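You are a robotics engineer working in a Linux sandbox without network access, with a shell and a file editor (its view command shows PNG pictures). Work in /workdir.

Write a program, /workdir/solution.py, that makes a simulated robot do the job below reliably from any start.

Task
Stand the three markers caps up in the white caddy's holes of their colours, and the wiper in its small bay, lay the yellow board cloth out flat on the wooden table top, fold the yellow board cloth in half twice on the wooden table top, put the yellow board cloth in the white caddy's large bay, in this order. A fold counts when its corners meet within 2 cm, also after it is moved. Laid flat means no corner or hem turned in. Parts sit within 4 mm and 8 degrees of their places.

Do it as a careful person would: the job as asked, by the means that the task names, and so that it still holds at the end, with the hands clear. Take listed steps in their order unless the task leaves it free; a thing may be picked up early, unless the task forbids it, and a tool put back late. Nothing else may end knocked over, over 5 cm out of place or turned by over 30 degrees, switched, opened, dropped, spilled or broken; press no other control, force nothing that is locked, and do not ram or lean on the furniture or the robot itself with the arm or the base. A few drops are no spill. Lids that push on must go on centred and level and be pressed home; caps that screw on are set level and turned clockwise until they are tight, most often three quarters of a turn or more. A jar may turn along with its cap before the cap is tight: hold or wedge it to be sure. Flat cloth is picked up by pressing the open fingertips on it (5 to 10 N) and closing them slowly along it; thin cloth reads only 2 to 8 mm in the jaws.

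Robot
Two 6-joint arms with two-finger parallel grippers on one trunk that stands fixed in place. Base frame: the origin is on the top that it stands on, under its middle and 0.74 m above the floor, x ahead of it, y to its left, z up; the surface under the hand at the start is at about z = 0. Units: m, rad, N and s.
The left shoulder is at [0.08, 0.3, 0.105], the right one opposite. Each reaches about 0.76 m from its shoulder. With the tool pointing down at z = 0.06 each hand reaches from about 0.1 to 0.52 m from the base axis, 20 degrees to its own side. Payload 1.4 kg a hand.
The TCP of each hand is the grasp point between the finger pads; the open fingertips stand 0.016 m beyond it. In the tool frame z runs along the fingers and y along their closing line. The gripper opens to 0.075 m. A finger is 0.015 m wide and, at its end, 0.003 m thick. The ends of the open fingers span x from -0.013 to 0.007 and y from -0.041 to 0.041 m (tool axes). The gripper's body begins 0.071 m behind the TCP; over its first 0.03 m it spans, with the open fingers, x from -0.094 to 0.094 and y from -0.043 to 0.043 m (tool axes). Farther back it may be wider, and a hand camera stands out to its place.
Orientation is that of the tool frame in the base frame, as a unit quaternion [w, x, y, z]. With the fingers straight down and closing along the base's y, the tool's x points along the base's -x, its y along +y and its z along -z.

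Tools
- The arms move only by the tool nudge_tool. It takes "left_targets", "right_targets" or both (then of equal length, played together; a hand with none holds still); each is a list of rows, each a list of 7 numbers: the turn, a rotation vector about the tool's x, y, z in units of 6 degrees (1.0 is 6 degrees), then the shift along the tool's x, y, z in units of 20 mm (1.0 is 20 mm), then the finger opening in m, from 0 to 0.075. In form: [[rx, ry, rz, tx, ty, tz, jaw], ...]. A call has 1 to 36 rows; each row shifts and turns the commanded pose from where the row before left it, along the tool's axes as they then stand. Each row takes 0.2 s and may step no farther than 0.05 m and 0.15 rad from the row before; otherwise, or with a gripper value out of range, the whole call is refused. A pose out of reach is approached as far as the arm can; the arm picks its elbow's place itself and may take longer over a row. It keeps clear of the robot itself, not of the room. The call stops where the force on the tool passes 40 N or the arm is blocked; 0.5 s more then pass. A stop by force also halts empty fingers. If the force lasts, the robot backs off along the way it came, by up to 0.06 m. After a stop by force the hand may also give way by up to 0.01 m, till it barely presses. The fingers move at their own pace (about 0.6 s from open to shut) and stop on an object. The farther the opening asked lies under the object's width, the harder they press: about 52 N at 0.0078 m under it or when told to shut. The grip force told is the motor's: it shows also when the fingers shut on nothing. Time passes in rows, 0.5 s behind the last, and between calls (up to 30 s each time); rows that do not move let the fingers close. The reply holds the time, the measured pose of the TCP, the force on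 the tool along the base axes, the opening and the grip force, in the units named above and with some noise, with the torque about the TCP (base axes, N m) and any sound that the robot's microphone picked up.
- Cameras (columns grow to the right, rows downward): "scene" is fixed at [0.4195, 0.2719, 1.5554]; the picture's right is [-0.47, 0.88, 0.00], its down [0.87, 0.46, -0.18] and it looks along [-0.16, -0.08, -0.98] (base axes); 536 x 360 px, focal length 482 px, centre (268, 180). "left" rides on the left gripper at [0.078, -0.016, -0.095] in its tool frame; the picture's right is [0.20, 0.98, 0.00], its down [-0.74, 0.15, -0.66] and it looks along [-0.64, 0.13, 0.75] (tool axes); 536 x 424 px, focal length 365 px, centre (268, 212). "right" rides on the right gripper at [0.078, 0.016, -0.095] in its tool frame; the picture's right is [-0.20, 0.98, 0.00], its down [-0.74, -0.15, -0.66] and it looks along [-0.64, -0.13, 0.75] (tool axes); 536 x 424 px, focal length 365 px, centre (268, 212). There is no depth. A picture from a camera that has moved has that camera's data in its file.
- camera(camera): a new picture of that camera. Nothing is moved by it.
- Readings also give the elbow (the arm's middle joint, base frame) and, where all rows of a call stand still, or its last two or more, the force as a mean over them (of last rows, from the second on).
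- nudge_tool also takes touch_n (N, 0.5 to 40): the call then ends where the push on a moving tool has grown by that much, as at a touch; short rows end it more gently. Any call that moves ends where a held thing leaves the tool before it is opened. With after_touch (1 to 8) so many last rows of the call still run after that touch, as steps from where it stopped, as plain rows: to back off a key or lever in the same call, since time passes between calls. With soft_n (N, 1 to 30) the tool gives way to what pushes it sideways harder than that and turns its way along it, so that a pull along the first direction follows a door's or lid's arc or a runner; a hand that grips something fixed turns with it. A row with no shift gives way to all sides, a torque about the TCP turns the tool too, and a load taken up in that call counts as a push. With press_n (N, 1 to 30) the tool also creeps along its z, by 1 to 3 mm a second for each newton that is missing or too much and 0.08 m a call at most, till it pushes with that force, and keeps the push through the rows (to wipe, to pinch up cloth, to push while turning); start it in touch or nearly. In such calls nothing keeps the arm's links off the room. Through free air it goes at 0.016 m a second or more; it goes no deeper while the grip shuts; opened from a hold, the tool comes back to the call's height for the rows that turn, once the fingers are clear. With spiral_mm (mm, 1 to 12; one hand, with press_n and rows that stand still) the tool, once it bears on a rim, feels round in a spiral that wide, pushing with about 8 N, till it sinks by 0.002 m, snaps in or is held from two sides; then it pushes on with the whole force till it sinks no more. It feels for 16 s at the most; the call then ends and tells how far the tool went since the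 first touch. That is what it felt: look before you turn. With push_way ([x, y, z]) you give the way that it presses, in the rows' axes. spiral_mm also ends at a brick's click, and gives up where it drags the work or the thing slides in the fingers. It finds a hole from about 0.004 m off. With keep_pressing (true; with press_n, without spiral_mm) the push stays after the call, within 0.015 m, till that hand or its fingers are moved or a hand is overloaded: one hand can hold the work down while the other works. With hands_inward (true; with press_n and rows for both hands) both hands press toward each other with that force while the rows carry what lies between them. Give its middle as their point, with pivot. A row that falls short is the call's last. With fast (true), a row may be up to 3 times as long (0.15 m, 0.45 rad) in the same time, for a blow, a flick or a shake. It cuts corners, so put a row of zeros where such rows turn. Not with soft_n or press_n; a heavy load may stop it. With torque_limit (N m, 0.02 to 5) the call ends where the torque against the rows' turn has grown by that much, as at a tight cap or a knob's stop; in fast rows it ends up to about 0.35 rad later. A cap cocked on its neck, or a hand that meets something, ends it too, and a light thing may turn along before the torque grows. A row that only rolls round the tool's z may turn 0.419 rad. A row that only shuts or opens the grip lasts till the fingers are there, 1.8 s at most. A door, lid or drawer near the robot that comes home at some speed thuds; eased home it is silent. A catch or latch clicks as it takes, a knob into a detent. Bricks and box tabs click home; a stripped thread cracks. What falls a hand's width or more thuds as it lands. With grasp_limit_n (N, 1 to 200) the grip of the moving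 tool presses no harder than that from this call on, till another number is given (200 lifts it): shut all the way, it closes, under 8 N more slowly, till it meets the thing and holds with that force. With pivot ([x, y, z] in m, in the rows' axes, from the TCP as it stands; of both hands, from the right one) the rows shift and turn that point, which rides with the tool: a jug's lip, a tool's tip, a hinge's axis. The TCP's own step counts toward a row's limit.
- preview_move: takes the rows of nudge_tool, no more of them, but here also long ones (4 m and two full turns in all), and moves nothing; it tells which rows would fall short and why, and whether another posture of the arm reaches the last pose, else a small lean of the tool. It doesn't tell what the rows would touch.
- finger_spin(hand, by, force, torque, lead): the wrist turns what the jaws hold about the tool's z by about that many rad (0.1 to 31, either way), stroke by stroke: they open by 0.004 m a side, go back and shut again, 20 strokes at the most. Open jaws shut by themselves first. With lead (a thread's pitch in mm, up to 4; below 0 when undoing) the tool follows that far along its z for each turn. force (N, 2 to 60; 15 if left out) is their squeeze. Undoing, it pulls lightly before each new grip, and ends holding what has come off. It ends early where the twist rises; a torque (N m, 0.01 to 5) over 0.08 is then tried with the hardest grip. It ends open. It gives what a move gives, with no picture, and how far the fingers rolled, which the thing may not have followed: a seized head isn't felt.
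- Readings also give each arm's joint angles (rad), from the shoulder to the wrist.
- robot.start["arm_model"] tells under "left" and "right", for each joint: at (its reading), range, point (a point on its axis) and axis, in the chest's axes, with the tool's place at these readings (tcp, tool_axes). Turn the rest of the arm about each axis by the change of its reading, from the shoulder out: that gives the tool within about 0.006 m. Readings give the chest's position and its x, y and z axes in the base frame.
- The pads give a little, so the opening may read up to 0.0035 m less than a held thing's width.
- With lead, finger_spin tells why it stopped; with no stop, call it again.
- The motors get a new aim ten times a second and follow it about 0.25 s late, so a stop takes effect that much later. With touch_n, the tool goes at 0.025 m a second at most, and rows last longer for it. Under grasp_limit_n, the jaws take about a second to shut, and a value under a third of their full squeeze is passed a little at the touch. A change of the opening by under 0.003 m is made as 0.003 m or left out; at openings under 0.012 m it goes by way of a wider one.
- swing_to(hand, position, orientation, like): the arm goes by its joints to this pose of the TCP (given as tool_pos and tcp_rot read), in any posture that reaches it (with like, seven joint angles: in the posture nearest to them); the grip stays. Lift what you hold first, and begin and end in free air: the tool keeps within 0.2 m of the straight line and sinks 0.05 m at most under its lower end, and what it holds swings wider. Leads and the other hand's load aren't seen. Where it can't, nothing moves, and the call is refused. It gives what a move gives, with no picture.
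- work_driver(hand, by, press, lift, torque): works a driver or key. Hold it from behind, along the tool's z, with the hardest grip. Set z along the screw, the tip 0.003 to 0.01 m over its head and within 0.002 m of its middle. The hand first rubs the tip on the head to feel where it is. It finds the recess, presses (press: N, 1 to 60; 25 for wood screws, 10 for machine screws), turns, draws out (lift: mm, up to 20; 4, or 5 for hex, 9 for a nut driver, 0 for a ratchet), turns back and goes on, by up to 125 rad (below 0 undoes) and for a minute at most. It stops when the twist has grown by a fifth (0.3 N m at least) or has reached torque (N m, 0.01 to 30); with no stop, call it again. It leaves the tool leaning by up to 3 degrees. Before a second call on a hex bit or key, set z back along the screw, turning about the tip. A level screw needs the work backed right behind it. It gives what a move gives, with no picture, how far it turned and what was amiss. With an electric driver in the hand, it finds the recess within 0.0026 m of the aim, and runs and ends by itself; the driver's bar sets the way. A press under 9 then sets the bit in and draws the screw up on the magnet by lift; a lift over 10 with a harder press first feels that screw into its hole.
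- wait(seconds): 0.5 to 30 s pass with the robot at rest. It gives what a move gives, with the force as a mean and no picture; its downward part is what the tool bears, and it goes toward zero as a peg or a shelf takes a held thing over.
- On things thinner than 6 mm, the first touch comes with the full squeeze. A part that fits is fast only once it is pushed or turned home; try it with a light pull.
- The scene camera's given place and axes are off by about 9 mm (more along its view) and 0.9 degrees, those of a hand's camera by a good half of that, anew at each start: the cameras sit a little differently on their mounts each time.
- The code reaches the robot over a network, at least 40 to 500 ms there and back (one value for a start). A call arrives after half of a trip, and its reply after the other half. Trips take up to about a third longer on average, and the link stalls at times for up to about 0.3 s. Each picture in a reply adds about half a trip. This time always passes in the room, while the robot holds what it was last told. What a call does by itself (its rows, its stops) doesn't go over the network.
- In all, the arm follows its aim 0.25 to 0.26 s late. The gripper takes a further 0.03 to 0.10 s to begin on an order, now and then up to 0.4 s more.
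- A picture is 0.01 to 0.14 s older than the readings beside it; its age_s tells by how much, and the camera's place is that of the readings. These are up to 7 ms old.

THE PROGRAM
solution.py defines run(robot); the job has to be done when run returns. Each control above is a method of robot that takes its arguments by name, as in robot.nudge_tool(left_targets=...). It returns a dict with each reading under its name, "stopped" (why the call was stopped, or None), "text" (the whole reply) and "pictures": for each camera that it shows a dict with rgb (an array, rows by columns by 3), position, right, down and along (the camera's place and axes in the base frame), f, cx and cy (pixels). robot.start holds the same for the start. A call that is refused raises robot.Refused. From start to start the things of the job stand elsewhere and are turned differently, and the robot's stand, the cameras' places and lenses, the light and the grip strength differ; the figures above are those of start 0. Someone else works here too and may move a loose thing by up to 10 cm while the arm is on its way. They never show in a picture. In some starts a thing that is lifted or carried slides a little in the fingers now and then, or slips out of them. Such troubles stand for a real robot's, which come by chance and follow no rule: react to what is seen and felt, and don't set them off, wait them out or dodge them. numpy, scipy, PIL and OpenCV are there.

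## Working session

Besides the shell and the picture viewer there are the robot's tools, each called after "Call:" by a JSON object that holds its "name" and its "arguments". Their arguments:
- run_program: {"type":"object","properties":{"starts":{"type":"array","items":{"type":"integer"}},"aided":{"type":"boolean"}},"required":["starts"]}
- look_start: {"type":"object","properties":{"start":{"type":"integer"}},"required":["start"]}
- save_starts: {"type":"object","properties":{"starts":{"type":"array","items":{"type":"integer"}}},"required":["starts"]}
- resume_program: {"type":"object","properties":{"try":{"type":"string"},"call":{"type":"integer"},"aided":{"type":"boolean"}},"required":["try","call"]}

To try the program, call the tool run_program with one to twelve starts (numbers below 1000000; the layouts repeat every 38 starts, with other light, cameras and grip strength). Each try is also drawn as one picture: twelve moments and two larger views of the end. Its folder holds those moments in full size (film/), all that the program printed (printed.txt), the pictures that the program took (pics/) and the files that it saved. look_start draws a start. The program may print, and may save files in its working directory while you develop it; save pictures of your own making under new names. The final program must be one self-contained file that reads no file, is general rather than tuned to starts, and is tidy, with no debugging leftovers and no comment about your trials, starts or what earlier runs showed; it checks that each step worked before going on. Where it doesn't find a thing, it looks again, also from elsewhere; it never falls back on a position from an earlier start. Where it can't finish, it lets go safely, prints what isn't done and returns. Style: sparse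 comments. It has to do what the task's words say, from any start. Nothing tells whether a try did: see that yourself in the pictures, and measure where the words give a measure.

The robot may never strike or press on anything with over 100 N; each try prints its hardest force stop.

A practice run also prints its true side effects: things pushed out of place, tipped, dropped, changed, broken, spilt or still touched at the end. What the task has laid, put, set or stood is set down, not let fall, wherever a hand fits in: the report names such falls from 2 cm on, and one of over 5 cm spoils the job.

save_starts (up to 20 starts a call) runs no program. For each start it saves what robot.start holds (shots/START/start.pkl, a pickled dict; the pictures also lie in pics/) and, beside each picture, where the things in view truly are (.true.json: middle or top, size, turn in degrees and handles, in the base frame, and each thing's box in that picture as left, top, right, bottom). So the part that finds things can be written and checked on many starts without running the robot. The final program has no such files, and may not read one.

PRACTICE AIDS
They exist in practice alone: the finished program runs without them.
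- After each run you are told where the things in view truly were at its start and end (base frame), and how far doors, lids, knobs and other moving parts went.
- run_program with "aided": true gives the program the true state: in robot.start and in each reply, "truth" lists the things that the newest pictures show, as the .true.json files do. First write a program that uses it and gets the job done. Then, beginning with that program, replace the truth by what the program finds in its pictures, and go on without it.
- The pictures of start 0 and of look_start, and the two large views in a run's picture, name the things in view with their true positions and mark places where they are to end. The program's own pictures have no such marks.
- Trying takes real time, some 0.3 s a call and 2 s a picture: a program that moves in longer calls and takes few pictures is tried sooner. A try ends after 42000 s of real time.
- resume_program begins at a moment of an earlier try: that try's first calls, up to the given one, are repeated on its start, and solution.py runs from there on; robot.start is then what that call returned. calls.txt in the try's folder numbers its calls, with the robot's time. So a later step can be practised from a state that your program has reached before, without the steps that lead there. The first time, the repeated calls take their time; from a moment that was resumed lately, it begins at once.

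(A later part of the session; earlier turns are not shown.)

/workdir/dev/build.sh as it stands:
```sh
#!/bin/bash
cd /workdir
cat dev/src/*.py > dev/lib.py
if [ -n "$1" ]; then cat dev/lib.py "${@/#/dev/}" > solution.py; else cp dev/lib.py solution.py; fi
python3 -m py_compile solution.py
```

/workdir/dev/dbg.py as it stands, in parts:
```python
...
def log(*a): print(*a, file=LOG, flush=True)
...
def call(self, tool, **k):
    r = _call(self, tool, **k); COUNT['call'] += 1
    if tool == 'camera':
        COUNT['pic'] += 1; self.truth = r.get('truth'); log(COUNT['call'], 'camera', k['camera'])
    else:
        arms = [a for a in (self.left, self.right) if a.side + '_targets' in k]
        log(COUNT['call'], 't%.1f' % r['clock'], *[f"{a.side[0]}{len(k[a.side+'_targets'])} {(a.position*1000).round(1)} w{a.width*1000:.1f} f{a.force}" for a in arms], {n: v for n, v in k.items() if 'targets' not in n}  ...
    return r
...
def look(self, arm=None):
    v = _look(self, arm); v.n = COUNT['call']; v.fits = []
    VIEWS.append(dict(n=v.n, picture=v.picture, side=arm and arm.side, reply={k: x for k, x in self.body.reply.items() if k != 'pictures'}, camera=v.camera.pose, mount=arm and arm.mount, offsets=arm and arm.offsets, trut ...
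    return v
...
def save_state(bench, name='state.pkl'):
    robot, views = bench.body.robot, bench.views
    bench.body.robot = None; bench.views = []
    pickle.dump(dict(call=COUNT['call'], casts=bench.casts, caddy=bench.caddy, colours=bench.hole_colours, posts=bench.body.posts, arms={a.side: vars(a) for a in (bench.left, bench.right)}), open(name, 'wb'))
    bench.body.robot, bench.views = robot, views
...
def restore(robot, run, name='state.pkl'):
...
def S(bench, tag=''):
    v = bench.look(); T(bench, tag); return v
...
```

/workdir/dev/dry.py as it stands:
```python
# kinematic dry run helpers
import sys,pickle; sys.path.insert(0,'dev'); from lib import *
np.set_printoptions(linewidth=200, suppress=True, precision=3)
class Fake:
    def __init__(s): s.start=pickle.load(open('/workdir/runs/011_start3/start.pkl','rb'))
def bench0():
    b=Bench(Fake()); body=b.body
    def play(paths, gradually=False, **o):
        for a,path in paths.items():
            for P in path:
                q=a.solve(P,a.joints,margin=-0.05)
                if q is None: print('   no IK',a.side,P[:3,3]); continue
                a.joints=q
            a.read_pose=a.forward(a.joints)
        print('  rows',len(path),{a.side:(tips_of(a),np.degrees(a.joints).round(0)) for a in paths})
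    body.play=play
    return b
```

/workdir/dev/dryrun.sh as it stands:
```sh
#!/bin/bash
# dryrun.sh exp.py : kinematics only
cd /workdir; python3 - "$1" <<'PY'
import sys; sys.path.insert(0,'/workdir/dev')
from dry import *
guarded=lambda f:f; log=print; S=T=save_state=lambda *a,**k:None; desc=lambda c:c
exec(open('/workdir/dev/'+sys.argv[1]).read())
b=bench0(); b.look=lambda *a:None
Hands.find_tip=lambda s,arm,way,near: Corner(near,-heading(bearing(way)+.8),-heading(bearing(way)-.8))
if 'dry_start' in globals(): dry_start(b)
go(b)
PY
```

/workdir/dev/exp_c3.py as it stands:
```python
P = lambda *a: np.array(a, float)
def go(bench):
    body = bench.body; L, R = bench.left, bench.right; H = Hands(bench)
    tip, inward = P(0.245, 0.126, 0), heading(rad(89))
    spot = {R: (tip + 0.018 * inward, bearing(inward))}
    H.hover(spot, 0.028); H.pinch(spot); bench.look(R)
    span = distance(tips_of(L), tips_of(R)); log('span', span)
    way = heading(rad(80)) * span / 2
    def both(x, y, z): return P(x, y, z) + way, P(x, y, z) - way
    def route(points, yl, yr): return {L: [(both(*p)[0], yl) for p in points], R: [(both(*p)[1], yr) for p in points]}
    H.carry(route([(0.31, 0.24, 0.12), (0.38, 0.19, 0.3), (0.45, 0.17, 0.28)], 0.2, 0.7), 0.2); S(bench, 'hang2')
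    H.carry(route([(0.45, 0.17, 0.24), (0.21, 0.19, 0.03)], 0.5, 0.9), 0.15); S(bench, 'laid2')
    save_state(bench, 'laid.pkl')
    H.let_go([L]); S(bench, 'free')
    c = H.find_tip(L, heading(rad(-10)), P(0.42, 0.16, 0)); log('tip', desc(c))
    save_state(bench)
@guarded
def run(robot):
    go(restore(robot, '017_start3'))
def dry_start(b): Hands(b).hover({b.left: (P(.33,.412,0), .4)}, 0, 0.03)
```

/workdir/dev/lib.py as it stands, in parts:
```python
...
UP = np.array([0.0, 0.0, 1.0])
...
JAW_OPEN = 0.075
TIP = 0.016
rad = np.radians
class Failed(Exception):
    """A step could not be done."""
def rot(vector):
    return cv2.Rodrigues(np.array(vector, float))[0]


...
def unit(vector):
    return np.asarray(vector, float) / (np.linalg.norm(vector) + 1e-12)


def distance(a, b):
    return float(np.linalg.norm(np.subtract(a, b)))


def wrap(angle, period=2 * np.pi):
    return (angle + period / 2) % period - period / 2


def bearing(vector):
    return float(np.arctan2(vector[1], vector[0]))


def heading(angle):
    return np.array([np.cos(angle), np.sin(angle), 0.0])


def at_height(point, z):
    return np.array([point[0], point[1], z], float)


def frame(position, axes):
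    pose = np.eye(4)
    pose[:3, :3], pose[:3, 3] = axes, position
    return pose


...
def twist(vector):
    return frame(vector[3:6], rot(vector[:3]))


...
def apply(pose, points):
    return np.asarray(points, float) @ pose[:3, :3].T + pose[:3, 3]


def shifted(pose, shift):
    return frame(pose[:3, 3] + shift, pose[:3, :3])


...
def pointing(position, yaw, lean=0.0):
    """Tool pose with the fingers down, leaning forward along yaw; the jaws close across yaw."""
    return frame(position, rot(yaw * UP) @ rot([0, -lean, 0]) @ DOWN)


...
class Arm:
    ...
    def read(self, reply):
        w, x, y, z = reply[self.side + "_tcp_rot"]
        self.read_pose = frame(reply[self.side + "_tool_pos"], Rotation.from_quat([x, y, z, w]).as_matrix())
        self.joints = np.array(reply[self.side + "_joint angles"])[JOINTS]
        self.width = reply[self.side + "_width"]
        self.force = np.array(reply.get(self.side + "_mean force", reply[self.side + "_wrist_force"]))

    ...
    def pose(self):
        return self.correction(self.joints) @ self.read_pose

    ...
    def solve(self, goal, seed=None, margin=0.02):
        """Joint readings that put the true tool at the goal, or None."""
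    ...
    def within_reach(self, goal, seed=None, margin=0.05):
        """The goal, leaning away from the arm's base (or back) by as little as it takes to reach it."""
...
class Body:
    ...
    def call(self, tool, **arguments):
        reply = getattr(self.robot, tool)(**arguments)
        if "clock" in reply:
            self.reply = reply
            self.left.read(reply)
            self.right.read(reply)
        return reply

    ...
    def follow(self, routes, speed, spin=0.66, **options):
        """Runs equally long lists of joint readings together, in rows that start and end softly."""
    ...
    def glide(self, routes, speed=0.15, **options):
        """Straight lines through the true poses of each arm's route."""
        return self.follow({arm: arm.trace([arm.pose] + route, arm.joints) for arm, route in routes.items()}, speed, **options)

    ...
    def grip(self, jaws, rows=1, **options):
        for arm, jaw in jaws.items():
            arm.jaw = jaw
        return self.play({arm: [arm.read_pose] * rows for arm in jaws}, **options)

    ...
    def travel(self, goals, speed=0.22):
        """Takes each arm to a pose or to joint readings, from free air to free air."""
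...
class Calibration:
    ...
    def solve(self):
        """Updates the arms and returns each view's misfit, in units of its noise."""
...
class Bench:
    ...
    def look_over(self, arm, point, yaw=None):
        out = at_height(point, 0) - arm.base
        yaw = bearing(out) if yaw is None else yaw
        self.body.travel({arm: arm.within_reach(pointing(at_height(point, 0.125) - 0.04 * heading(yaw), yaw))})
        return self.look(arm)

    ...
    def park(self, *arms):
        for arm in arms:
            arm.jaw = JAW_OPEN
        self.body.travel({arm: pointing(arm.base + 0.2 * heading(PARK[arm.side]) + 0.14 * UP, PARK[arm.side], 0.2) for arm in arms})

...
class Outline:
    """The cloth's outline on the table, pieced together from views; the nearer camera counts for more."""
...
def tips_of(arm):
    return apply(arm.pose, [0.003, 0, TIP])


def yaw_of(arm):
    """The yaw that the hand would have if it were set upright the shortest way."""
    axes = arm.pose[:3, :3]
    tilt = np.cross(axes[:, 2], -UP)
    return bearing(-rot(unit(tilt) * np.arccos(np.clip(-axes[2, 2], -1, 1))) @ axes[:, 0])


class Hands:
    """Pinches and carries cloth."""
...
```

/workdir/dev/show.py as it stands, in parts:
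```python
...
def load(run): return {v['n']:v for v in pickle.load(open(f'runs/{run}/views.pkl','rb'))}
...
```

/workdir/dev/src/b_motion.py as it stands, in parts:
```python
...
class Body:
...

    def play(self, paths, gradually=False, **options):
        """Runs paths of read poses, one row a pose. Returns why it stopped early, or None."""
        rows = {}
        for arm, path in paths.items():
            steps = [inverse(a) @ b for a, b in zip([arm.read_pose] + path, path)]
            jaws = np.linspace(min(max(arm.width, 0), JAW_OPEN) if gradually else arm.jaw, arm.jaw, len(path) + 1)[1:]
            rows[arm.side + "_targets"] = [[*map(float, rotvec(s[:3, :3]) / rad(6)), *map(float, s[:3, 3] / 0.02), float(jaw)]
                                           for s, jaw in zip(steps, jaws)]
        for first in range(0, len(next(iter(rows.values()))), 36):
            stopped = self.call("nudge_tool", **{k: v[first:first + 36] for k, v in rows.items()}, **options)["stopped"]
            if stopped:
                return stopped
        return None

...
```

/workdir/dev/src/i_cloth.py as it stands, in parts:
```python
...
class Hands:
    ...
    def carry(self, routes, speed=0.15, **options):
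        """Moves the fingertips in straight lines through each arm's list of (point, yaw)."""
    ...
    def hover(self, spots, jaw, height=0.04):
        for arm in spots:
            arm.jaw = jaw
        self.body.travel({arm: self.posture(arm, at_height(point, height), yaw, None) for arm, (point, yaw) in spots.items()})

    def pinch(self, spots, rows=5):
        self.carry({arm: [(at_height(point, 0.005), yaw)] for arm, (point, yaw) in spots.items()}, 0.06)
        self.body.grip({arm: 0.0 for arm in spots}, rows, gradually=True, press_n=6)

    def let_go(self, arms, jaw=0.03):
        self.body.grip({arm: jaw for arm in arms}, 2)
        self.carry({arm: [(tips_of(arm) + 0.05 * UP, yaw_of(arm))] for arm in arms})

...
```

Call:
{"name": "resume_program", "arguments": {"try": "017_start3", "call": 121, "aided": true}}

```text
start 3: the program ran to its end; ended at 287 s after 17 calls; force stops 0; side effects: none; picture: runs/018_start3/film.png
truly, at the start (base frame, m): red board marker middle [0.311, 0.286, 0.01], turned 88.0 degrees; green board marker middle [0.401, 0.379, 0.01], turned 79.0 degrees; blue board marker middle [0.386, 0.459, 0.01], turned 90.0 degrees; orange board wiper middle [0.406, 0.526, 0.015], turned -180.0 degrees; yellow board cloth middle [0.189, 0.436, 0.018], its own corners [[0.189, 0.353, 0.001], [0.083, 0.466, 0.002], [0.147, 0.486, 0.019], [0.291, 0.414, 0.001]], 29% lying open; wooden table top top [0.151, 0.035, 0.0], turned 90.0 degrees; white caddy's large bay top [0.36, 0.665, 0.005], turned 90.0 degrees; white caddy middle [0.303, 0.665, 0.025], turned 90.0 degrees; blue t-shirt middle [0.267, -0.162, 0.025], its own corners (two of the hem, then the upper outer ends) [[0.353, -0.161, 0.002], [0.269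, -0.129, 0.014], [0.29, -0.261, 0.001], [0.283, -0.088, 0.001]], the middle of its top edge [0.201, -0.249, 0.003], 19% lying open; folded blue t-shirt middle [0.315, -0.532, 0.031], turned 91.0 degrees; folded blue t-shirt middle [0.307, -0.537, 0.01], turned 89.0 degrees
truly, at the end (base frame, m): red board marker middle [0.173, 0.606, 0.072], turned 4.0 degrees; green board marker middle [0.173, 0.664, 0.072], turned -3.0 degrees; blue board marker middle [0.172, 0.727, 0.072], turned 3.0 degrees; orange board wiper middle [0.228, 0.666, 0.02], turned -90.0 degrees; yellow board cloth middle [0.324, 0.322, 0.01], its own corners [[0.401, 0.311, 0.001], [0.331, 0.307, 0.001], [0.357, 0.243, 0.009], [0.278, 0.339, 0.003]], 35% lying open; wooden table top top [0.151, 0.035, 0.0], turned 90.0 degrees; white caddy's large bay top [0.36, 0.665, 0.005], turned 90.0 degrees; blue t-shirt middle [0.267, -0.162, 0.025], its own corners (two of the hem, then the upper outer ends) [[0.353, -0.161, 0.002], [0.269, -0.129, 0.014], [0.29, -0.261, 0.001], [0.283, -0.088, 0.001]], the middle of its top edge [0.201, -0.249, 0.003], 19% lying open; white caddy middle [0.304, 0.665, 0.025], turned 90.0 degrees
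```

```bash
cd /workdir; R=$(ls runs | tail -1); echo $R; cut -c1-230 runs/$R/log.txt
```

```text
018_start3
1 t252.5 {'seconds': 0.5}  
123 t254.8 r6 [245.2 143.7  55.3] w28.1 f[-1.7 -6.4 -2.2]   
124 t256.6 r4 [244.4 145.7  21. ] w28.1 f[2.1 5.5 1. ]   
125 t259.2 r5 [244.2 146.2  17.6] w0.0 f[0.09 0.72 3.2 ] {'press_n': 6}  
126 camera right
span 0.2810004685085194
127 t267.9 l15 [465.2 314.9 294.1] w1.7 f[-4.3 -0.5 -5.7] r15 [420.1  28.1 278.5] w0.0 f[3.9 5.8 5.4]   
128 camera scene
  TRUTH hang2 [[[397, 312, 1], [361, 306, 3], [470, 325, 111], [439, 350, 221]], 0.16, 0.293]
129 t275.4 l15 [240.7 324.7  45.6] w1.7 f[ 2.9 -0.5  0.7] r15 [188.6  53.8  45.3] w0.0 f[0.8 2.5 0.3]   
130 camera scene
  TRUTH laid2 [[[401, 311, 1], [331, 307, 1], [357, 258, 26], [274, 338, 4]], 0.34, 0.049]
131 t277.6 l2 [240.7 325.   45.6] w29.7 f[ 0.87 -0.04  0.15]   
132 t279.1 l3 [238.2 325.3  92. ] w29.7 f[-0.2 -0.5 -1.9]   
133 camera scene
  TRUTH free [[[401, 311, 1], [331, 307, 1], [357, 243, 9], [278, 339, 3]], 0.35, 0.035]
134 t282.6 l9 [415.6 162.  129.2] w74.6 f[-6.4  1.8 -3.5]   
135 camera left
136 camera scene
137 t286.0 l5 [433.7 306.2 120.8] w74.6 f[-2.  -0.7 -1.5]   
138 camera left
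tip (array([461, 390]), 'in', -152, 'angle', 80)
```

```bash
cd /workdir && python3 dev/show.py 018_start3 0.9 126 135 138; python3 - <<'EOF'
import sys; sys.path.insert(0,'/workdir/dev')
from show import *
V=load('018_start3'); print(V[126]['reply']['text'][:900])
EOF
cat runs/018_start3/calls.txt | tail -18 | head -6
```

```text
clock: 259.2
left_tool_pos: [0.3254, 0.4155, 0.0511]
left_tcp_rot: [0.002, -0.191, 0.981, -0.019]
left_wrist_force: [-0.5, -0.6, 0.0]
left_mean force: [-0.52, -0.6, 0.13]
left_torque: [-0.01, 0.03, -0.02]
left_width: 0.0017
left_grasp_force: 58.2
left_joint angles: [-0.426, 0.276, 0.0, 1.81, 1.061, 1.534, -0.042]
left_elbow: [0.1431, 0.3382, 0.3591]
right_tool_pos: [0.2384, 0.1532, 0.025]
right_tcp_rot: [0.053, -0.7, 0.712, 0.027]
right_wrist_force: [-0.8, -1.4, 4.0]
right_mean force: [0.09, 0.72, 3.2]
right_torque: [-0.04, -0.01, -0.03]
right_width: 0.0
right_grasp_force: 35.8
right_joint angles: [1.223, 1.056, 0.0, 0.62, 1.346, 1.567, -0.33]
right_elbow: [0.1448, -0.0649, 0.2351]
right joints allow a turn about the tool's z of: [2.443, -1.745]
chest position: [-0.0, -0.0, 0.1049]
chest axes: [[1.0, 0.0, 0.0], [0.0, 1.0, 0.0], [0.0, 0.0, 1.0]]
121 250.8 s camera
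122 252.5 s wait
123 254.8 s nudge_tool
124 256.6 s nudge_tool
125 259.2 s nudge_tool
126 259.6 s camera
```

View /workdir/view/a.png

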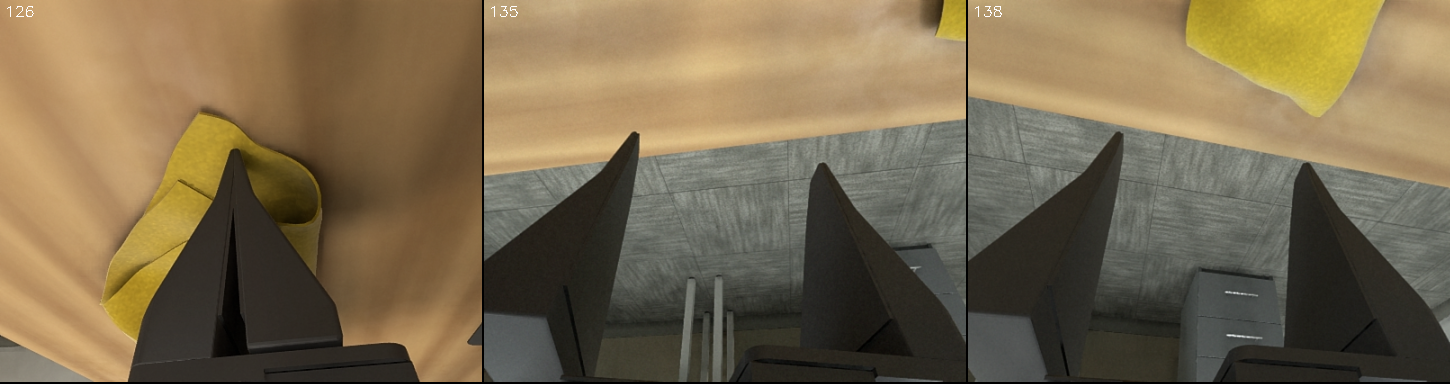

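```bash
cd /workdir && python3 - <<'EOF'
p='dev/src/b_motion.py'; s=open(p).read()
s=s.replace("def play(self, paths, gradually=False, **options):","def play(self, paths, openings=None, **options):")
s=s.replace("""            jaws = np.linspace(min(max(arm.width, 0), JAW_OPEN) if gradually else arm.jaw, arm.jaw, len(path) + 1)[1:]
""","""            jaws = [arm.jaw] * len(path) if openings is None else arm.jaw * np.array(openings)
            arm.jaw = jaws[-1]
""")
open(p,'w').write(s)
p='dev/src/i_cloth.py'; s=open(p).read()
a=s.index("    def pinch("); b=s.index("    def let_go")
s=s[:a]+'''    def pinch(self, spots, force=8, hold=4, rows=6):
        self.carry({arm: [(at_height(point, 0.002), yaw)] for arm, (point, yaw) in spots.items()}, 0.06)
        openings = np.r_[np.ones(hold), np.linspace(1, 0, rows + 1)[1:]]
        self.body.play({arm: [arm.read_pose] * len(openings) for arm in spots}, openings, press_n=force)
        return all(arm.width > 0.0008 for arm in spots)

'''+s[b:]
open(p,'w').write(s)
p='dev/dry.py'; s=open(p).read(); s=s.replace("gradually=False","openings=None"); open(p,'w').write(s)
p='dev/exp_c3.py'; s=open(p).read()
s=s.replace("""    H.hover(spot, 0.028); H.pinch(spot); bench.look(R)
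""","""    for jaw, force in ((0.028, 8), (0.036, 10), (0.045, 12)):
        H.hover(spot, jaw); ok = H.pinch(spot, force); bench.look(R)
        if ok: break
    else: return
""")
open(p,'w').write(s)
EOF
dev/build.sh dbg.py exp_c3.py
```

```text
(no output)
```

Call:
{"name": "resume_program", "arguments": {"try": "017_start3", "call": 121, "aided": true}}

```text
start 3: the program ran to its end; ended at 285 s after 13 calls; force stops 0; side effects: board cloth is still touched; picture: runs/019_start3/film.png
truly, at the start (base frame, m): red board marker middle [0.311, 0.286, 0.01], turned 88.0 degrees; green board marker middle [0.401, 0.379, 0.01], turned 79.0 degrees; blue board marker middle [0.386, 0.459, 0.01], turned 90.0 degrees; orange board wiper middle [0.406, 0.526, 0.015], turned -180.0 degrees; yellow board cloth middle [0.189, 0.436, 0.018], its own corners [[0.189, 0.353, 0.001], [0.083, 0.466, 0.002], [0.147, 0.486, 0.019], [0.291, 0.414, 0.001]], 29% lying open; wooden table top top [0.151, 0.035, 0.0], turned 90.0 degrees; white caddy's large bay top [0.36, 0.665, 0.005], turned 90.0 degrees; white caddy middle [0.303, 0.665, 0.025], turned 90.0 degrees; blue t-shirt middle [0.267, -0.162, 0.025], its own corners (two of the hem, then the upper outer ends) [[0.353, -0.161, 0.002], [0.269, -0.129, 0.014], [0.29, -0.261, 0.001], [0.283, -0.088, 0.001]], the middle of its top edge [0.201, -0.249, 0.003], 19% lying open; folded blue t-shirt middle [0.315, -0.532, 0.031], turned 91.0 degrees; folded blue t-shirt middle [0.307, -0.537, 0.01], turned 89.0 degrees
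truly, at the end (base frame, m): red board marker middle [0.173, 0.606, 0.072], turned 4.0 degrees; green board marker middle [0.173, 0.664, 0.072], turned -3.0 degrees; blue board marker middle [0.172, 0.727, 0.072], turned 3.0 degrees; orange board wiper middle [0.228, 0.666, 0.02], turned -90.0 degrees; yellow board cloth middle [0.278, 0.283, 0.013], its own corners [[0.265, 0.159, 0.003], [0.25, 0.126, 0.003], [0.277, 0.259, 0.007], [0.283, 0.389, 0.018]], 31% lying open; wooden table top top [0.151, 0.035, 0.0], turned 90.0 degrees; white caddy's large bay top [0.36, 0.665, 0.005], turned 90.0 degrees; white caddy middle [0.304, 0.665, 0.025], turned 90.0 degrees; blue t-shirt middle [0.267, -0.162, 0.025], its own corners (two of the hem, then the upper outer ends) [[0.353, -0.161, 0.002], [0.269, -0.129, 0.014], [0.29, -0.261, 0.001], [0.283, -0.088, 0.001]], the middle of its top edge [0.201, -0.249, 0.003], 19% lying open
```

```bash
cd /workdir; R=$(ls runs | tail -1); echo $R; cut -c1-230 runs/$R/log.txt
```

```text
019_start3
1 t252.4 {'seconds': 0.5}  
123 t254.8 r6 [245.7 143.8  55. ] w28.1 f[-2.3 -7.4 -2.3]   
124 t256.8 r5 [244.2 145.8  19.3] w28.1 f[1.2 4.1 2.1]   
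125 t261.1 r10 [244.1 146.8  16.8] w0.0 f[0.23 1.67 6.28] {'press_n': 8}  
126 camera right
127 t264.3 r6 [243.8 147.   34.2] w36.0 f[-3.3 -8.6 -1.8]   
128 t265.9 r3 [245.7 146.6  19.2] w36.0 f[1.4 6.7 1.9]   
129 t270.6 r10 [244.3 147.8  16.7] w0.0 f[0.16 2.42 7.75] {'press_n': 10}  
130 camera right
131 t274.1 r7 [246.4 149.   28.1] w44.8 f[2.4 7.5 1.3]   
132 t275.5 r1 [245.3 144.7  19.4] w44.8 f[-0.4 -0.6  0.1]   
133 t283.8 r10 [243.9 145.9  16. ] w0.0 f[-0.29  1.24 10.19] {'press_n': 12}  
134 camera right
```

```bash
cd /workdir && python3 dev/show.py 019_start3 0.9 126 130 134
```

```text
(no output)
```

View /workdir/view/a.png

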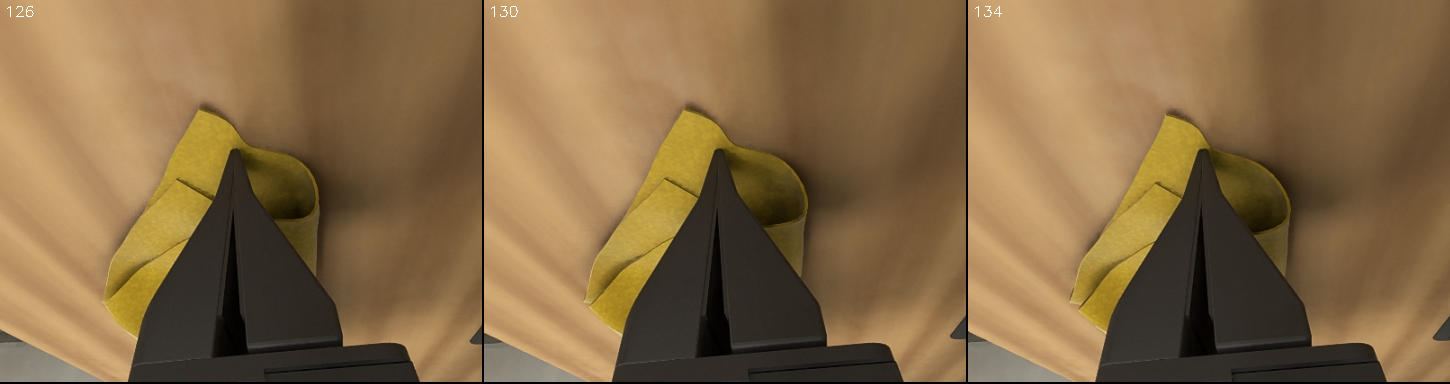

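```bash
cd /workdir && cat > dev/exp_c4.py <<'EOF'
P = lambda *a: np.array(a, float)
def staged(bench, H, A, point, yaw, jaw, force, stages, rows=4, lean=0):
    body = bench.body
    A.jaw = jaw; body.grip({A: jaw}); H.carry({A: [(tips_of(A) + 0.02 * UP, yaw_of(A)), (at_height(point, 0.03), yaw), (at_height(point, 0.002), yaw)]}, 0.08)
    body.grip({A: jaw}, 5, press_n=force, keep_pressing=True); bench.look(A)
    log('   tilt', np.degrees(np.arcsin(A.pose[2, :2])))
    for w in stages:
        body.play({A: [A.read_pose] * rows}, np.linspace(1, w / A.jaw, rows + 1)[1:], press_n=force, keep_pressing=True); bench.look(A)
    return A.width > 0.0008
def go(bench):
    body = bench.body; L, R = bench.left, bench.right; H = Hands(bench)
    tip, inward = P(0.245, 0.126, 0), heading(rad(89))
    H.hover({R: (tip + 0.02 * inward, bearing(inward))}, 0.04)
    if staged(bench, H, R, tip + 0.02 * inward, bearing(inward), 0.036, 8, (0.024, 0.012, 0.0), 6): return
    if staged(bench, H, R, tip + 0.012 * inward, rad(0), 0.04, 8, (0.027, 0.014, 0.0)): return
    if staged(bench, H, R, tip + 0.03 * inward, bearing(inward), 0.075, 8, (0.05, 0.025, 0.0)): return
@guarded
def run(robot):
    go(restore(robot, '017_start3'))
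EOF
dev/build.sh dbg.py exp_c4.py
```

```text
(no output)
```

Call:
{"name": "resume_program", "arguments": {"try": "017_start3", "call": 121, "aided": true}}

```text
start 3: the program ran to its end; ended at 289 s after 22 calls; force stops 0; side effects: board cloth is still touched; picture: runs/020_start3/film.png
truly, at the start (base frame, m): red board marker middle [0.311, 0.286, 0.01], turned 88.0 degrees; green board marker middle [0.401, 0.379, 0.01], turned 79.0 degrees; blue board marker middle [0.386, 0.459, 0.01], turned 90.0 degrees; orange board wiper middle [0.406, 0.526, 0.015], turned -180.0 degrees; yellow board cloth middle [0.189, 0.436, 0.018], its own corners [[0.189, 0.353, 0.001], [0.083, 0.466, 0.002], [0.147, 0.486, 0.019], [0.291, 0.414, 0.001]], 29% lying open; wooden table top top [0.151, 0.035, 0.0], turned 90.0 degrees; white caddy's large bay top [0.36, 0.665, 0.005], turned 90.0 degrees; white caddy middle [0.303, 0.665, 0.025], turned 90.0 degrees; blue t-shirt middle [0.267, -0.162, 0.025], its own corners (two of the hem, then the upper outer ends) [[0.353, -0.161, 0.002], [0.269, -0.129, 0.014], [0.29, -0.261, 0.001], [0.283, -0.088, 0.001]], the middle of its top edge [0.201, -0.249, 0.003], 19% lying open; folded blue t-shirt middle [0.315, -0.532, 0.031], turned 91.0 degrees; folded blue t-shirt middle [0.307, -0.537, 0.01], turned 89.0 degrees
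truly, at the end (base frame, m): red board marker middle [0.173, 0.606, 0.072], turned 4.0 degrees; green board marker middle [0.173, 0.664, 0.072], turned -3.0 degrees; blue board marker middle [0.172, 0.727, 0.072], turned 3.0 degrees; orange board wiper middle [0.228, 0.666, 0.02], turned -90.0 degrees; yellow board cloth middle [0.278, 0.281, 0.014], its own corners [[0.259, 0.159, 0.005], [0.24, 0.155, 0.026], [0.277, 0.257, 0.012], [0.284, 0.389, 0.019]], 30% lying open; wooden table top top [0.151, 0.035, 0.0], turned 90.0 degrees; white caddy's large bay top [0.36, 0.665, 0.005], turned 90.0 degrees; white caddy middle [0.304, 0.665, 0.025], turned 90.0 degrees; blue t-shirt middle [0.267, -0.162, 0.025], its own corners (two of the hem, then the upper outer ends) [[0.353, -0.161, 0.002], [0.269, -0.129, 0.014], [0.29, -0.261, 0.001], [0.283, -0.088, 0.001]], the middle of its top edge [0.201, -0.249, 0.003], 19% lying open
```

```bash
cd /workdir; R=$(ls runs | tail -1); echo $R; grep -v camera runs/$R/log.txt | cut -c1-110; python3 dev/show.py $R 0.72 $(grep camera runs/$R/log.txt | cut -d' ' -f1)
```

```text
020_start3
1 t252.4 {'seconds': 0.5}  
123 t254.8 r6 [247.1 146.7  56.2] w40.0 f[1.7 3.4 0.1]   
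124 t255.9 r1 [246.6 146.5  55.8] w36.0 f[-1.23 -2.73 -1.06]   
125 t258.2 r6 [243.8 146.7  20.5] w36.0 f[-1.6 -5.1 -0.6]   
126 t260.1 r5 [243.9 147.3  18.2] w36.0 f[1.55 3.51 4.42] {'press_n': 8, 'keep_pressing': True}  
   tilt [-4.8149 -1.9361]
128 t263.2 r6 [242.1 147.5  17.6] w24.0 f[0.17 1.04 7.66] {'press_n': 8, 'keep_pressing': True}  
130 t266.5 r6 [241.2 147.6  17.1] w11.1 f[-0.54 -0.42  8.67] {'press_n': 8, 'keep_pressing': True}  
132 t270.8 r6 [243.7 149.1  16.5] w0.0 f[-1.41 -2.02  8.83] {'press_n': 8, 'keep_pressing': True}  
134 t272.9 r1 [256.5 150.7  18.2] w39.8 f[ 1.76  1.42 11.45]   
135 t277.2 r16 [245.6 143.2  14.8] w39.9 f[2.9 0.4 7.7]   
136 t279.1 r5 [245.5 143.2  14.4] w39.9 f[ 2.19 -0.52  9.39] {'press_n': 8, 'keep_pressing': True}  
   tilt [0.9724 1.3724]
138 t281.9 r4 [244.5 146.3  14.2] w25.2 f[ 0.47 -2.46  8.69] {'press_n': 8, 'keep_pressing': True}  
140 t284.5 r4 [244.3 149.9  14.4] w12.4 f[-0.51 -3.1   8.3 ] {'press_n': 8, 'keep_pressing': True}  
142 t288.3 r4 [243.2 152.   14.9] w1.9 f[ 1.9   0.74 10.19] {'press_n': 8, 'keep_pressing': True}  
```

View /workdir/view/a.png

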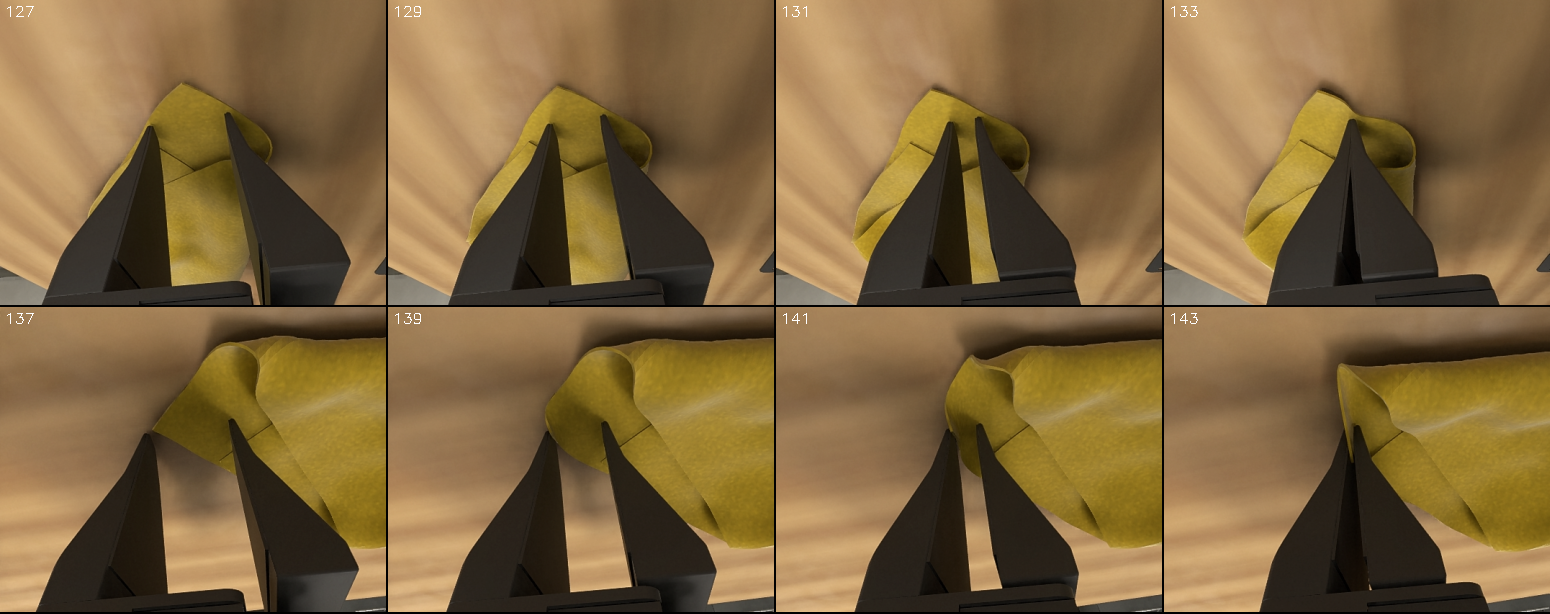

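```bash
cd /workdir
cat > dev/src/i_cloth.py <<'EOF'


FINGER_END = np.array([0.003, 0, TIP])
SCOOP_TILT, SCOOP_GAP = rad(2), 0.008


def tips_of(arm):
    return apply(arm.pose, FINGER_END)


def yaw_of(arm):
    """The yaw that the hand would have if it were set upright the shortest way."""
    axes = arm.pose[:3, :3]
    tilt = np.cross(axes[:, 2], -UP)
    return bearing(-rot(unit(tilt) * np.arccos(np.clip(-axes[2, 2], -1, 1))) @ axes[:, 0])


def with_tips_at(point, axes):
    return frame(point - axes @ FINGER_END, axes)


class Hands:
    """Pinches and carries cloth."""

    def __init__(self, bench):
        self.bench, self.body = bench, bench.body

    def posture(self, arm, point, yaw, seed):
        """Joint readings with the fingertips at the point, leaning outward by as little as it takes."""
        across = np.cross(unit(at_height(point, 0) - arm.base), UP)
        for lean in rad(np.arange(0, 91, 2.5)):
            joints = arm.solve(with_tips_at(point, rot(across * lean) @ pointing(point, yaw)[:3, :3]), seed, 0.06)
            if joints is not None:
                return joints
        raise Failed(f"the {arm.side} hand cannot reach {np.round(point, 2)}")

    def carry(self, routes, speed=0.15, **options):
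        """Moves the fingertips in straight lines through each arm's list of (point, yaw)."""
        stops = {arm: np.array([[*point, yaw] for point, yaw in [(tips_of(arm), yaw_of(arm))] + route]) for arm, route in routes.items()}
        counts = np.max([np.linalg.norm(np.diff(rows[:, :3], axis=0), axis=1) for rows in stops.values()], 0) // 0.03 + 1
        joints = {}
        for arm, rows in stops.items():
            out = np.array([bearing(row[:3] - arm.base) for row in rows])
            rows[:, 3] = out + wrap(rows[:, 3] - out)
            joints[arm] = [arm.joints]
            for a, b, count in zip(rows, rows[1:], counts):
                for row in np.linspace(a, b, int(count) + 1)[1:]:
                    joints[arm].append(self.posture(arm, row[:3], row[3], joints[arm][-1]))
        return self.body.follow({arm: route[1:] for arm, route in joints.items()}, speed, **options)

    def scoop_pose(self, arm, edge, inward, depth, yaw):
        """One fingertip on the bare table before the edge, the other one on the cloth, depth behind it."""
        middle = at_height(edge + inward * (depth - SCOOP_GAP) / 2, 0)
        across = bearing(inward) + np.pi / 2
        yaw = yaw + wrap(across - yaw, np.pi)
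        for lean, tilt, turn in product(rad([0, 6, -6, 12, -12, 20, -20, 30, -30]), (1, 2.5), (0, np.pi)):
            pose = with_tips_at(middle, rot(np.cross(inward, UP) * SCOOP_TILT * tilt) @ pointing(middle, yaw + turn, lean)[:3, :3])
            if arm.solve(pose) is not None and arm.solve(shifted(pose, 0.01 * UP)) is not None:
                return pose
        raise Failed(f"the {arm.side} hand cannot reach the cloth's edge")

    def scoop(self, poses, depth, force=6):
        """Presses the open fingertips down, closes them slowly and lifts. Tells whether all hands hold cloth."""
        body = self.body
        for arm in poses:
            arm.jaw = depth + SCOOP_GAP
        body.travel({arm: arm.within_reach(shifted(pose, 0.035 * UP)) for arm, pose in poses.items()})
        body.glide({arm: [shifted(pose, 0.01 * UP), shifted(pose, -0.003 * UP)] for arm, pose in poses.items()}, 0.07)
        body.grip({arm: arm.jaw for arm in poses}, 3, press_n=force)
        level = {}
        for arm, pose in poses.items():
            roll = np.arcsin(arm.pose[2, 1]) - np.arcsin(pose[2, 1])
            level[arm] = [arm.read_pose @ frame(FINGER_END, rot([roll, 0, 0])) @ frame(-FINGER_END, np.eye(3))] * 8
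        body.play(level, np.r_[1, np.linspace(1, 0, 7)], press_n=force)
        self.lift(poses, 0.045)
        return all(arm.width > 0.0008 for arm in poses)

    def lift(self, arms, height):
        self.carry({arm: [(tips_of(arm) + height * UP, yaw_of(arm))] for arm in arms})

    def let_go(self, arms, jaw=0.03):
        self.body.grip({arm: jaw for arm in arms}, 2)
        self.lift(arms, 0.05)

    def find_tip(self, arm, way, near):
        """The corner of the cloth that reaches farthest this way."""
        arm.jaw, views = JAW_OPEN, []
        for _ in range(4):
            out = unit(at_height(near, 0) - arm.base)
            views.append(self.bench.look_over(arm, near + 0.035 * out))
            outline = Outline(views)
            if outline.area < 0.001:
                views.append(self.bench.look())
                outline = Outline(views)
            if outline.area > 0.001:
                corner = outline.tip(way)
                if corner is not None and distance(corner.tip[:2], near[:2]) < 0.09:
                    return corner
                near = outline.points[np.argmax(outline.points @ way)]
        return None
EOF
python3 - <<'EOF'
p='/workdir/dev/exp_c3.py'; s=open(p).read()
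a=s.index("    spot = {R:"); b=s.index("    span =")
s=s[:a]+"""    ok = H.scoop({R: H.scoop_pose(R, tip, inward, 0.026, 0.0)}, 0.026); bench.look(R)
    if not ok: return
"""+s[b:]
s=s.replace("span = distance(tips_of(L), tips_of(R));","span = distance(tips_of(L), tips_of(R)) + 0.01;").replace("0.2, 0.7), 0.2)","0.2, 0.0), 0.2)").replace("0.5, 0.9), 0.15)","0.5, 0.0), 0.15)")
s=s.replace("    if not ok: return\n","    if not ok and 'Fake' not in globals(): return\n")
open(p,'w').write(s)
p='/workdir/dev/dbg.py'; s=open(p).read()
s=s.replace("w{a.width*1000:.1f} f{a.force}\"","w{a.width*1000:.1f} f{a.force[2]:.0f} roll{np.degrees(a.pose[2,1]):.1f}\"")
open(p,'w').write(s)
EOF
dev/build.sh dbg.py exp_c3.py; dev/dryrun.sh exp_c3.py | cut -c1-200 | head -7; python3 - <<'EOF'
import sys; sys.path.insert(0,'/workdir/dev')
from lib import *
p=pointing(UP,0.3); print((p@twist([0.1,0,0,0,0,0]))[2,1])
EOF
```

```text
-0.09983341664682815Traceback (most recent call last):
  File "<stdin>", line 7, in <module>
  File "<string>", line 20, in dry_start
AttributeError: 'Hands' object has no attribute 'hover'
```

```bash
cd /workdir && sed -i 's/^def dry_start.*/def dry_start(b): b.body.travel({b.left: Hands(b).posture(b.left, P(.33,.412,0.03), .4, None)})/' dev/exp_c3.py && dev/build.sh dbg.py exp_c3.py; dev/dryrun.sh exp_c3.py | cut -c1-200 | head -9
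```

```text
  rows 9 {'left': (array([0.33 , 0.412, 0.03 ]), array([-23.,  17., 103.,  60.,  90.,   0.]))}
  rows 15 {'right': (array([0.245, 0.135, 0.035]), array([62., 54., 42., 82., 89., 63.]))}
  rows 4 {'right': (array([ 0.245,  0.135, -0.003]), array([62., 53., 52., 72., 89., 63.]))}
  rows 3 {'right': (array([ 0.245,  0.135, -0.003]), array([62., 53., 52., 72., 89., 63.]))}
  rows 8 {'right': (array([ 0.245,  0.135, -0.003]), array([62., 53., 52., 72., 89., 63.]))}
  rows 3 {'right': (array([0.245, 0.135, 0.042]), array([62., 53., 42., 82., 90., 63.]))}
span 0.30004415614305113
  rows 11 {'left': (array([0.476, 0.318, 0.28 ]), array([-4., 22., 41., 83., 89.,  8.])), 'right': (array([0.424, 0.022, 0.28 ]), array([37., 34., 25., 81., 87., 38.]))}
  rows 14 {'left': (array([0.236, 0.338, 0.03 ]), array([-16.,  -7., 130.,  58.,  90.,  13.])), 'right': (array([0.184, 0.042, 0.03 ]), array([63., 26., 90., 64., 90., 63.]))}
```

Call:
{"name": "resume_program", "arguments": {"try": "017_start3", "call": 121, "aided": true}}

```text
start 3: the program ran to its end; ended at 297 s after 16 calls; force stops 0; side effects: board cloth is still touched; picture: runs/021_start3/film.png
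truly, at the start (base frame, m): red board marker middle [0.311, 0.286, 0.01], turned 88.0 degrees; green board marker middle [0.401, 0.379, 0.01], turned 79.0 degrees; blue board marker middle [0.386, 0.459, 0.01], turned 90.0 degrees; orange board wiper middle [0.406, 0.526, 0.015], turned -180.0 degrees; yellow board cloth middle [0.189, 0.436, 0.018], its own corners [[0.189, 0.353, 0.001], [0.083, 0.466, 0.002], [0.147, 0.486, 0.019], [0.291, 0.414, 0.001]], 29% lying open; wooden table top top [0.151, 0.035, 0.0], turned 90.0 degrees; white caddy's large bay top [0.36, 0.665, 0.005], turned 90.0 degrees; white caddy middle [0.303, 0.665, 0.025], turned 90.0 degrees; blue t-shirt middle [0.267, -0.162, 0.025], its own corners (two of the hem, then the upper outer ends) [[0.353, -0.161, 0.002], [0.269, -0.129, 0.014], [0.29, -0.261, 0.001], [0.283, -0.088, 0.001]], the middle of its top edge [0.201, -0.249, 0.003], 19% lying open; folded blue t-shirt middle [0.315, -0.532, 0.031], turned 91.0 degrees; folded blue t-shirt middle [0.307, -0.537, 0.01], turned 89.0 degrees
truly, at the end (base frame, m): red board marker middle [0.173, 0.606, 0.072], turned 4.0 degrees; green board marker middle [0.173, 0.664, 0.072], turned -3.0 degrees; blue board marker middle [0.172, 0.727, 0.072], turned 3.0 degrees; orange board wiper middle [0.228, 0.666, 0.02], turned -90.0 degrees; yellow board cloth middle [0.267, 0.204, 0.007], its own corners [[0.43, 0.162, 0.001], [0.178, 0.051, 0.046], [0.357, 0.224, 0.012], [0.238, 0.334, 0.001]], 58% lying open; wooden table top top [0.151, 0.035, 0.0], turned 90.0 degrees; white caddy's large bay top [0.36, 0.665, 0.005], turned 90.0 degrees; blue t-shirt middle [0.267, -0.162, 0.025], its own corners (two of the hem, then the upper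 outer ends) [[0.353, -0.161, 0.002], [0.269, -0.129, 0.014], [0.29, -0.261, 0.001], [0.283, -0.088, 0.001]], the middle of its top edge [0.201, -0.249, 0.003], 19% lying open
```

```bash
cd /workdir; R=$(ls runs | tail -1); echo $R; grep -v camera runs/$R/log.txt | cut -c1-150; python3 dev/show.py $R 0.72 $(grep camera runs/$R/log.txt | cut -d' ' -f1)
```

```text
021_start3
1 t252.4 {'seconds': 0.5}  
123 t256.0 r12 [246.9 133.9  54.8] w33.7 f-1 roll2.2   
124 t257.8 r4 [247.5 134.3  15.9] w33.6 f3 roll1.8   
125 t259.4 r3 [247.1 134.3  15.7] w33.7 f5 roll1.9 {'press_n': 6}  
126 t272.3 r8 [248.4 142.4  15. ] w1.8 f7 roll5.0 {'press_n': 6}  
127 t274.0 r3 [246.8 138.1  29. ] w1.8 f-2 roll1.3   
span 0.2962587071363536
129 t282.3 l12 [469.3 319.2 292.1] w1.7 f-2 roll-5.2 r12 [415.8  14.5 300.2] w1.8 f-2 roll24.3   
  TRUTH hang2 [[[453, 126, 72], [398, 22, 301], [460, 202, 150], [424, 346, 229]], 0.21, 0.309]
131 t288.9 l14 [240.4 336.8  45.9] w1.7 f1 roll-0.5 r14 [191.4  48.5  44.5] w1.8 f2 roll0.3   
  TRUTH laid2 [[[431, 163, 1], [178, 51, 46], [355, 224, 15], [237, 331, 1]], 0.56, 0.05]
133 t291.0 l2 [239.1 336.7  45. ] w29.7 f0 roll-0.2   
134 t292.6 l3 [237.4 335.5  94.1] w29.7 f-1 roll-0.1   
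  TRUTH free [[[431, 162, 1], [178, 51, 46], [357, 224, 12], [238, 334, 1]], 0.58, 0.046]
136 t296.0 l9 [416.2 164.2 129. ] w75.0 f-3 roll0.1   
tip (array([429, 156]), 'in', 165, 'angle', 89)
```

View /workdir/view/a.png

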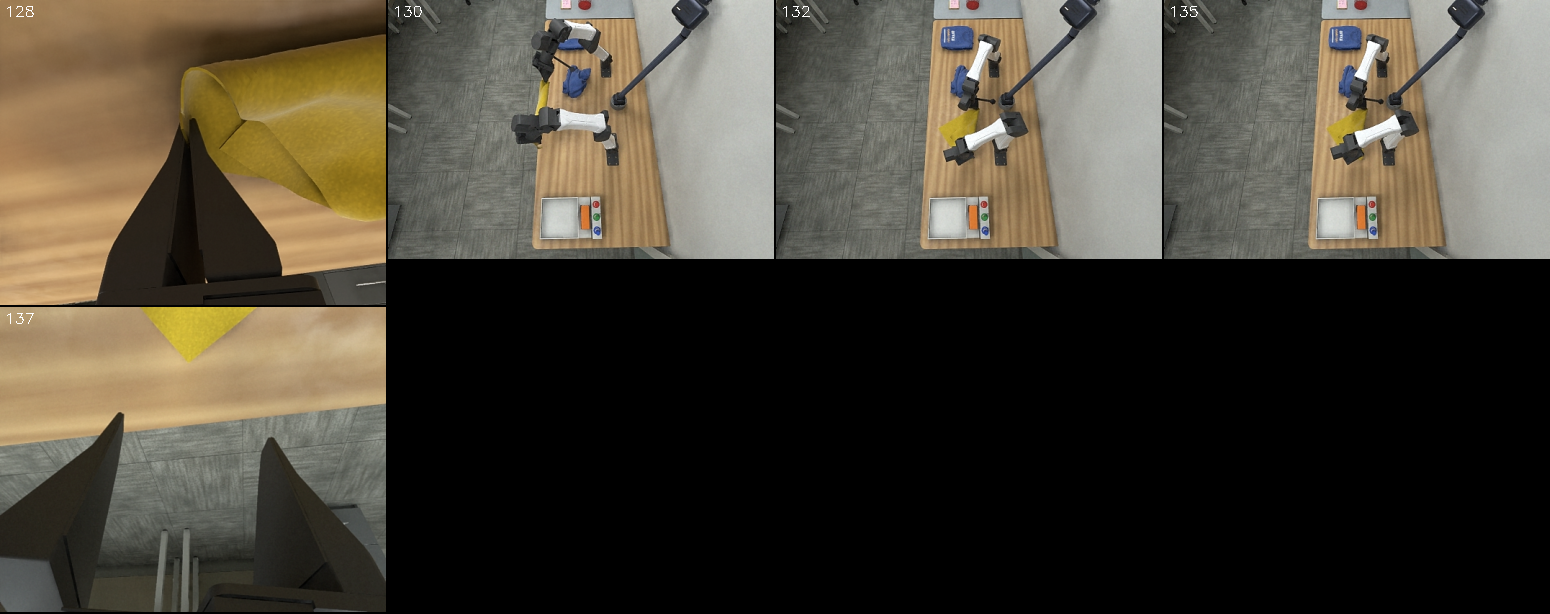

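```bash
cd /workdir && cat > dev/exp_c5.py <<'EOF'
P = lambda *a: np.array(a, float)
def go(bench):
    body = bench.body; L, R = bench.left, bench.right; H = Hands(bench)
    tip, inward = P(0.429, 0.156, 0), heading(rad(165))
    ok = H.scoop({L: H.scoop_pose(L, tip, inward, 0.026, rad(80))}, 0.026); bench.look(L)
    if not ok and 'Fake' not in globals(): return
    save_state(bench, 'held.pkl')
    span = 0.25
    def both(x, y, z, a): return P(x, y, z) + heading(rad(a)) * span / 2, P(x, y, z) - heading(rad(a)) * span / 2
    def route(points, yl, yr): return {L: [(both(*p)[0], yl) for p in points], R: [(both(*p)[1], yr) for p in points]}
    H.carry(route([(0.32, 0.11, 0.15, 35), (0.36, 0.13, 0.3, 65), (0.42, 0.135, 0.33, 90), (0.48, 0.135, 0.29, 90)], 1.1, 0.0), 0.2); S(bench, 'hang3')
    H.carry(route([(0.48, 0.135, 0.255, 90), (0.44, 0.135, 0.24, 90), (0.22, 0.135, 0.04, 90), (0.185, 0.135, 0.012, 90)], 0.8, -0.3), 0.15); S(bench, 'laid3')
    bench.look(L); bench.look(R)
    H.let_go([L, R], 0.045); bench.look(L); bench.look(R)
    bench.park(L, R); S(bench, 'flat')
    save_state(bench)
@guarded
def run(robot):
    go(restore(robot, '021_start3'))
def dry_start(b): b.body.travel({b.right: Hands(b).posture(b.right, P(.19,.048,0.03), 0, None)})
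EOF
dev/build.sh dbg.py exp_c5.py; dev/dryrun.sh exp_c5.py | cut -c1-200 | tail -5
```

```text
  rows 14 {'left': (array([0.48, 0.26, 0.29]), array([-2., 20., 44., 84., 86., 62.])), 'right': (array([0.48, 0.01, 0.29]), array([33., 36., 24., 72., 87., 34.]))}
  rows 17 {'left': (array([0.185, 0.26 , 0.012]), array([  2., -22., 145.,  58.,  90.,  48.])), 'right': (array([0.185, 0.01 , 0.012]), array([ 60.,  19., 105.,  56.,  90.,  77.]))}
  rows 2 {'left': (array([0.185, 0.26 , 0.012]), array([  2., -22., 145.,  58.,  90.,  48.])), 'right': (array([0.185, 0.01 , 0.012]), array([ 60.,  19., 105.,  56.,  90.,  77.]))}
  rows 3 {'left': (array([0.185, 0.26 , 0.062]), array([  2., -25., 135.,  70.,  90.,  48.])), 'right': (array([0.185, 0.01 , 0.062]), array([60., 16., 97., 67., 90., 77.]))}
  rows 10 {'left': (array([0.202, 0.442, 0.124]), array([-45., -17., 114.,  71.,  90.,   0.])), 'right': (array([ 0.259, -0.283,  0.124]), array([  5., -17., 114.,  71.,  90.,   0.]))}
```

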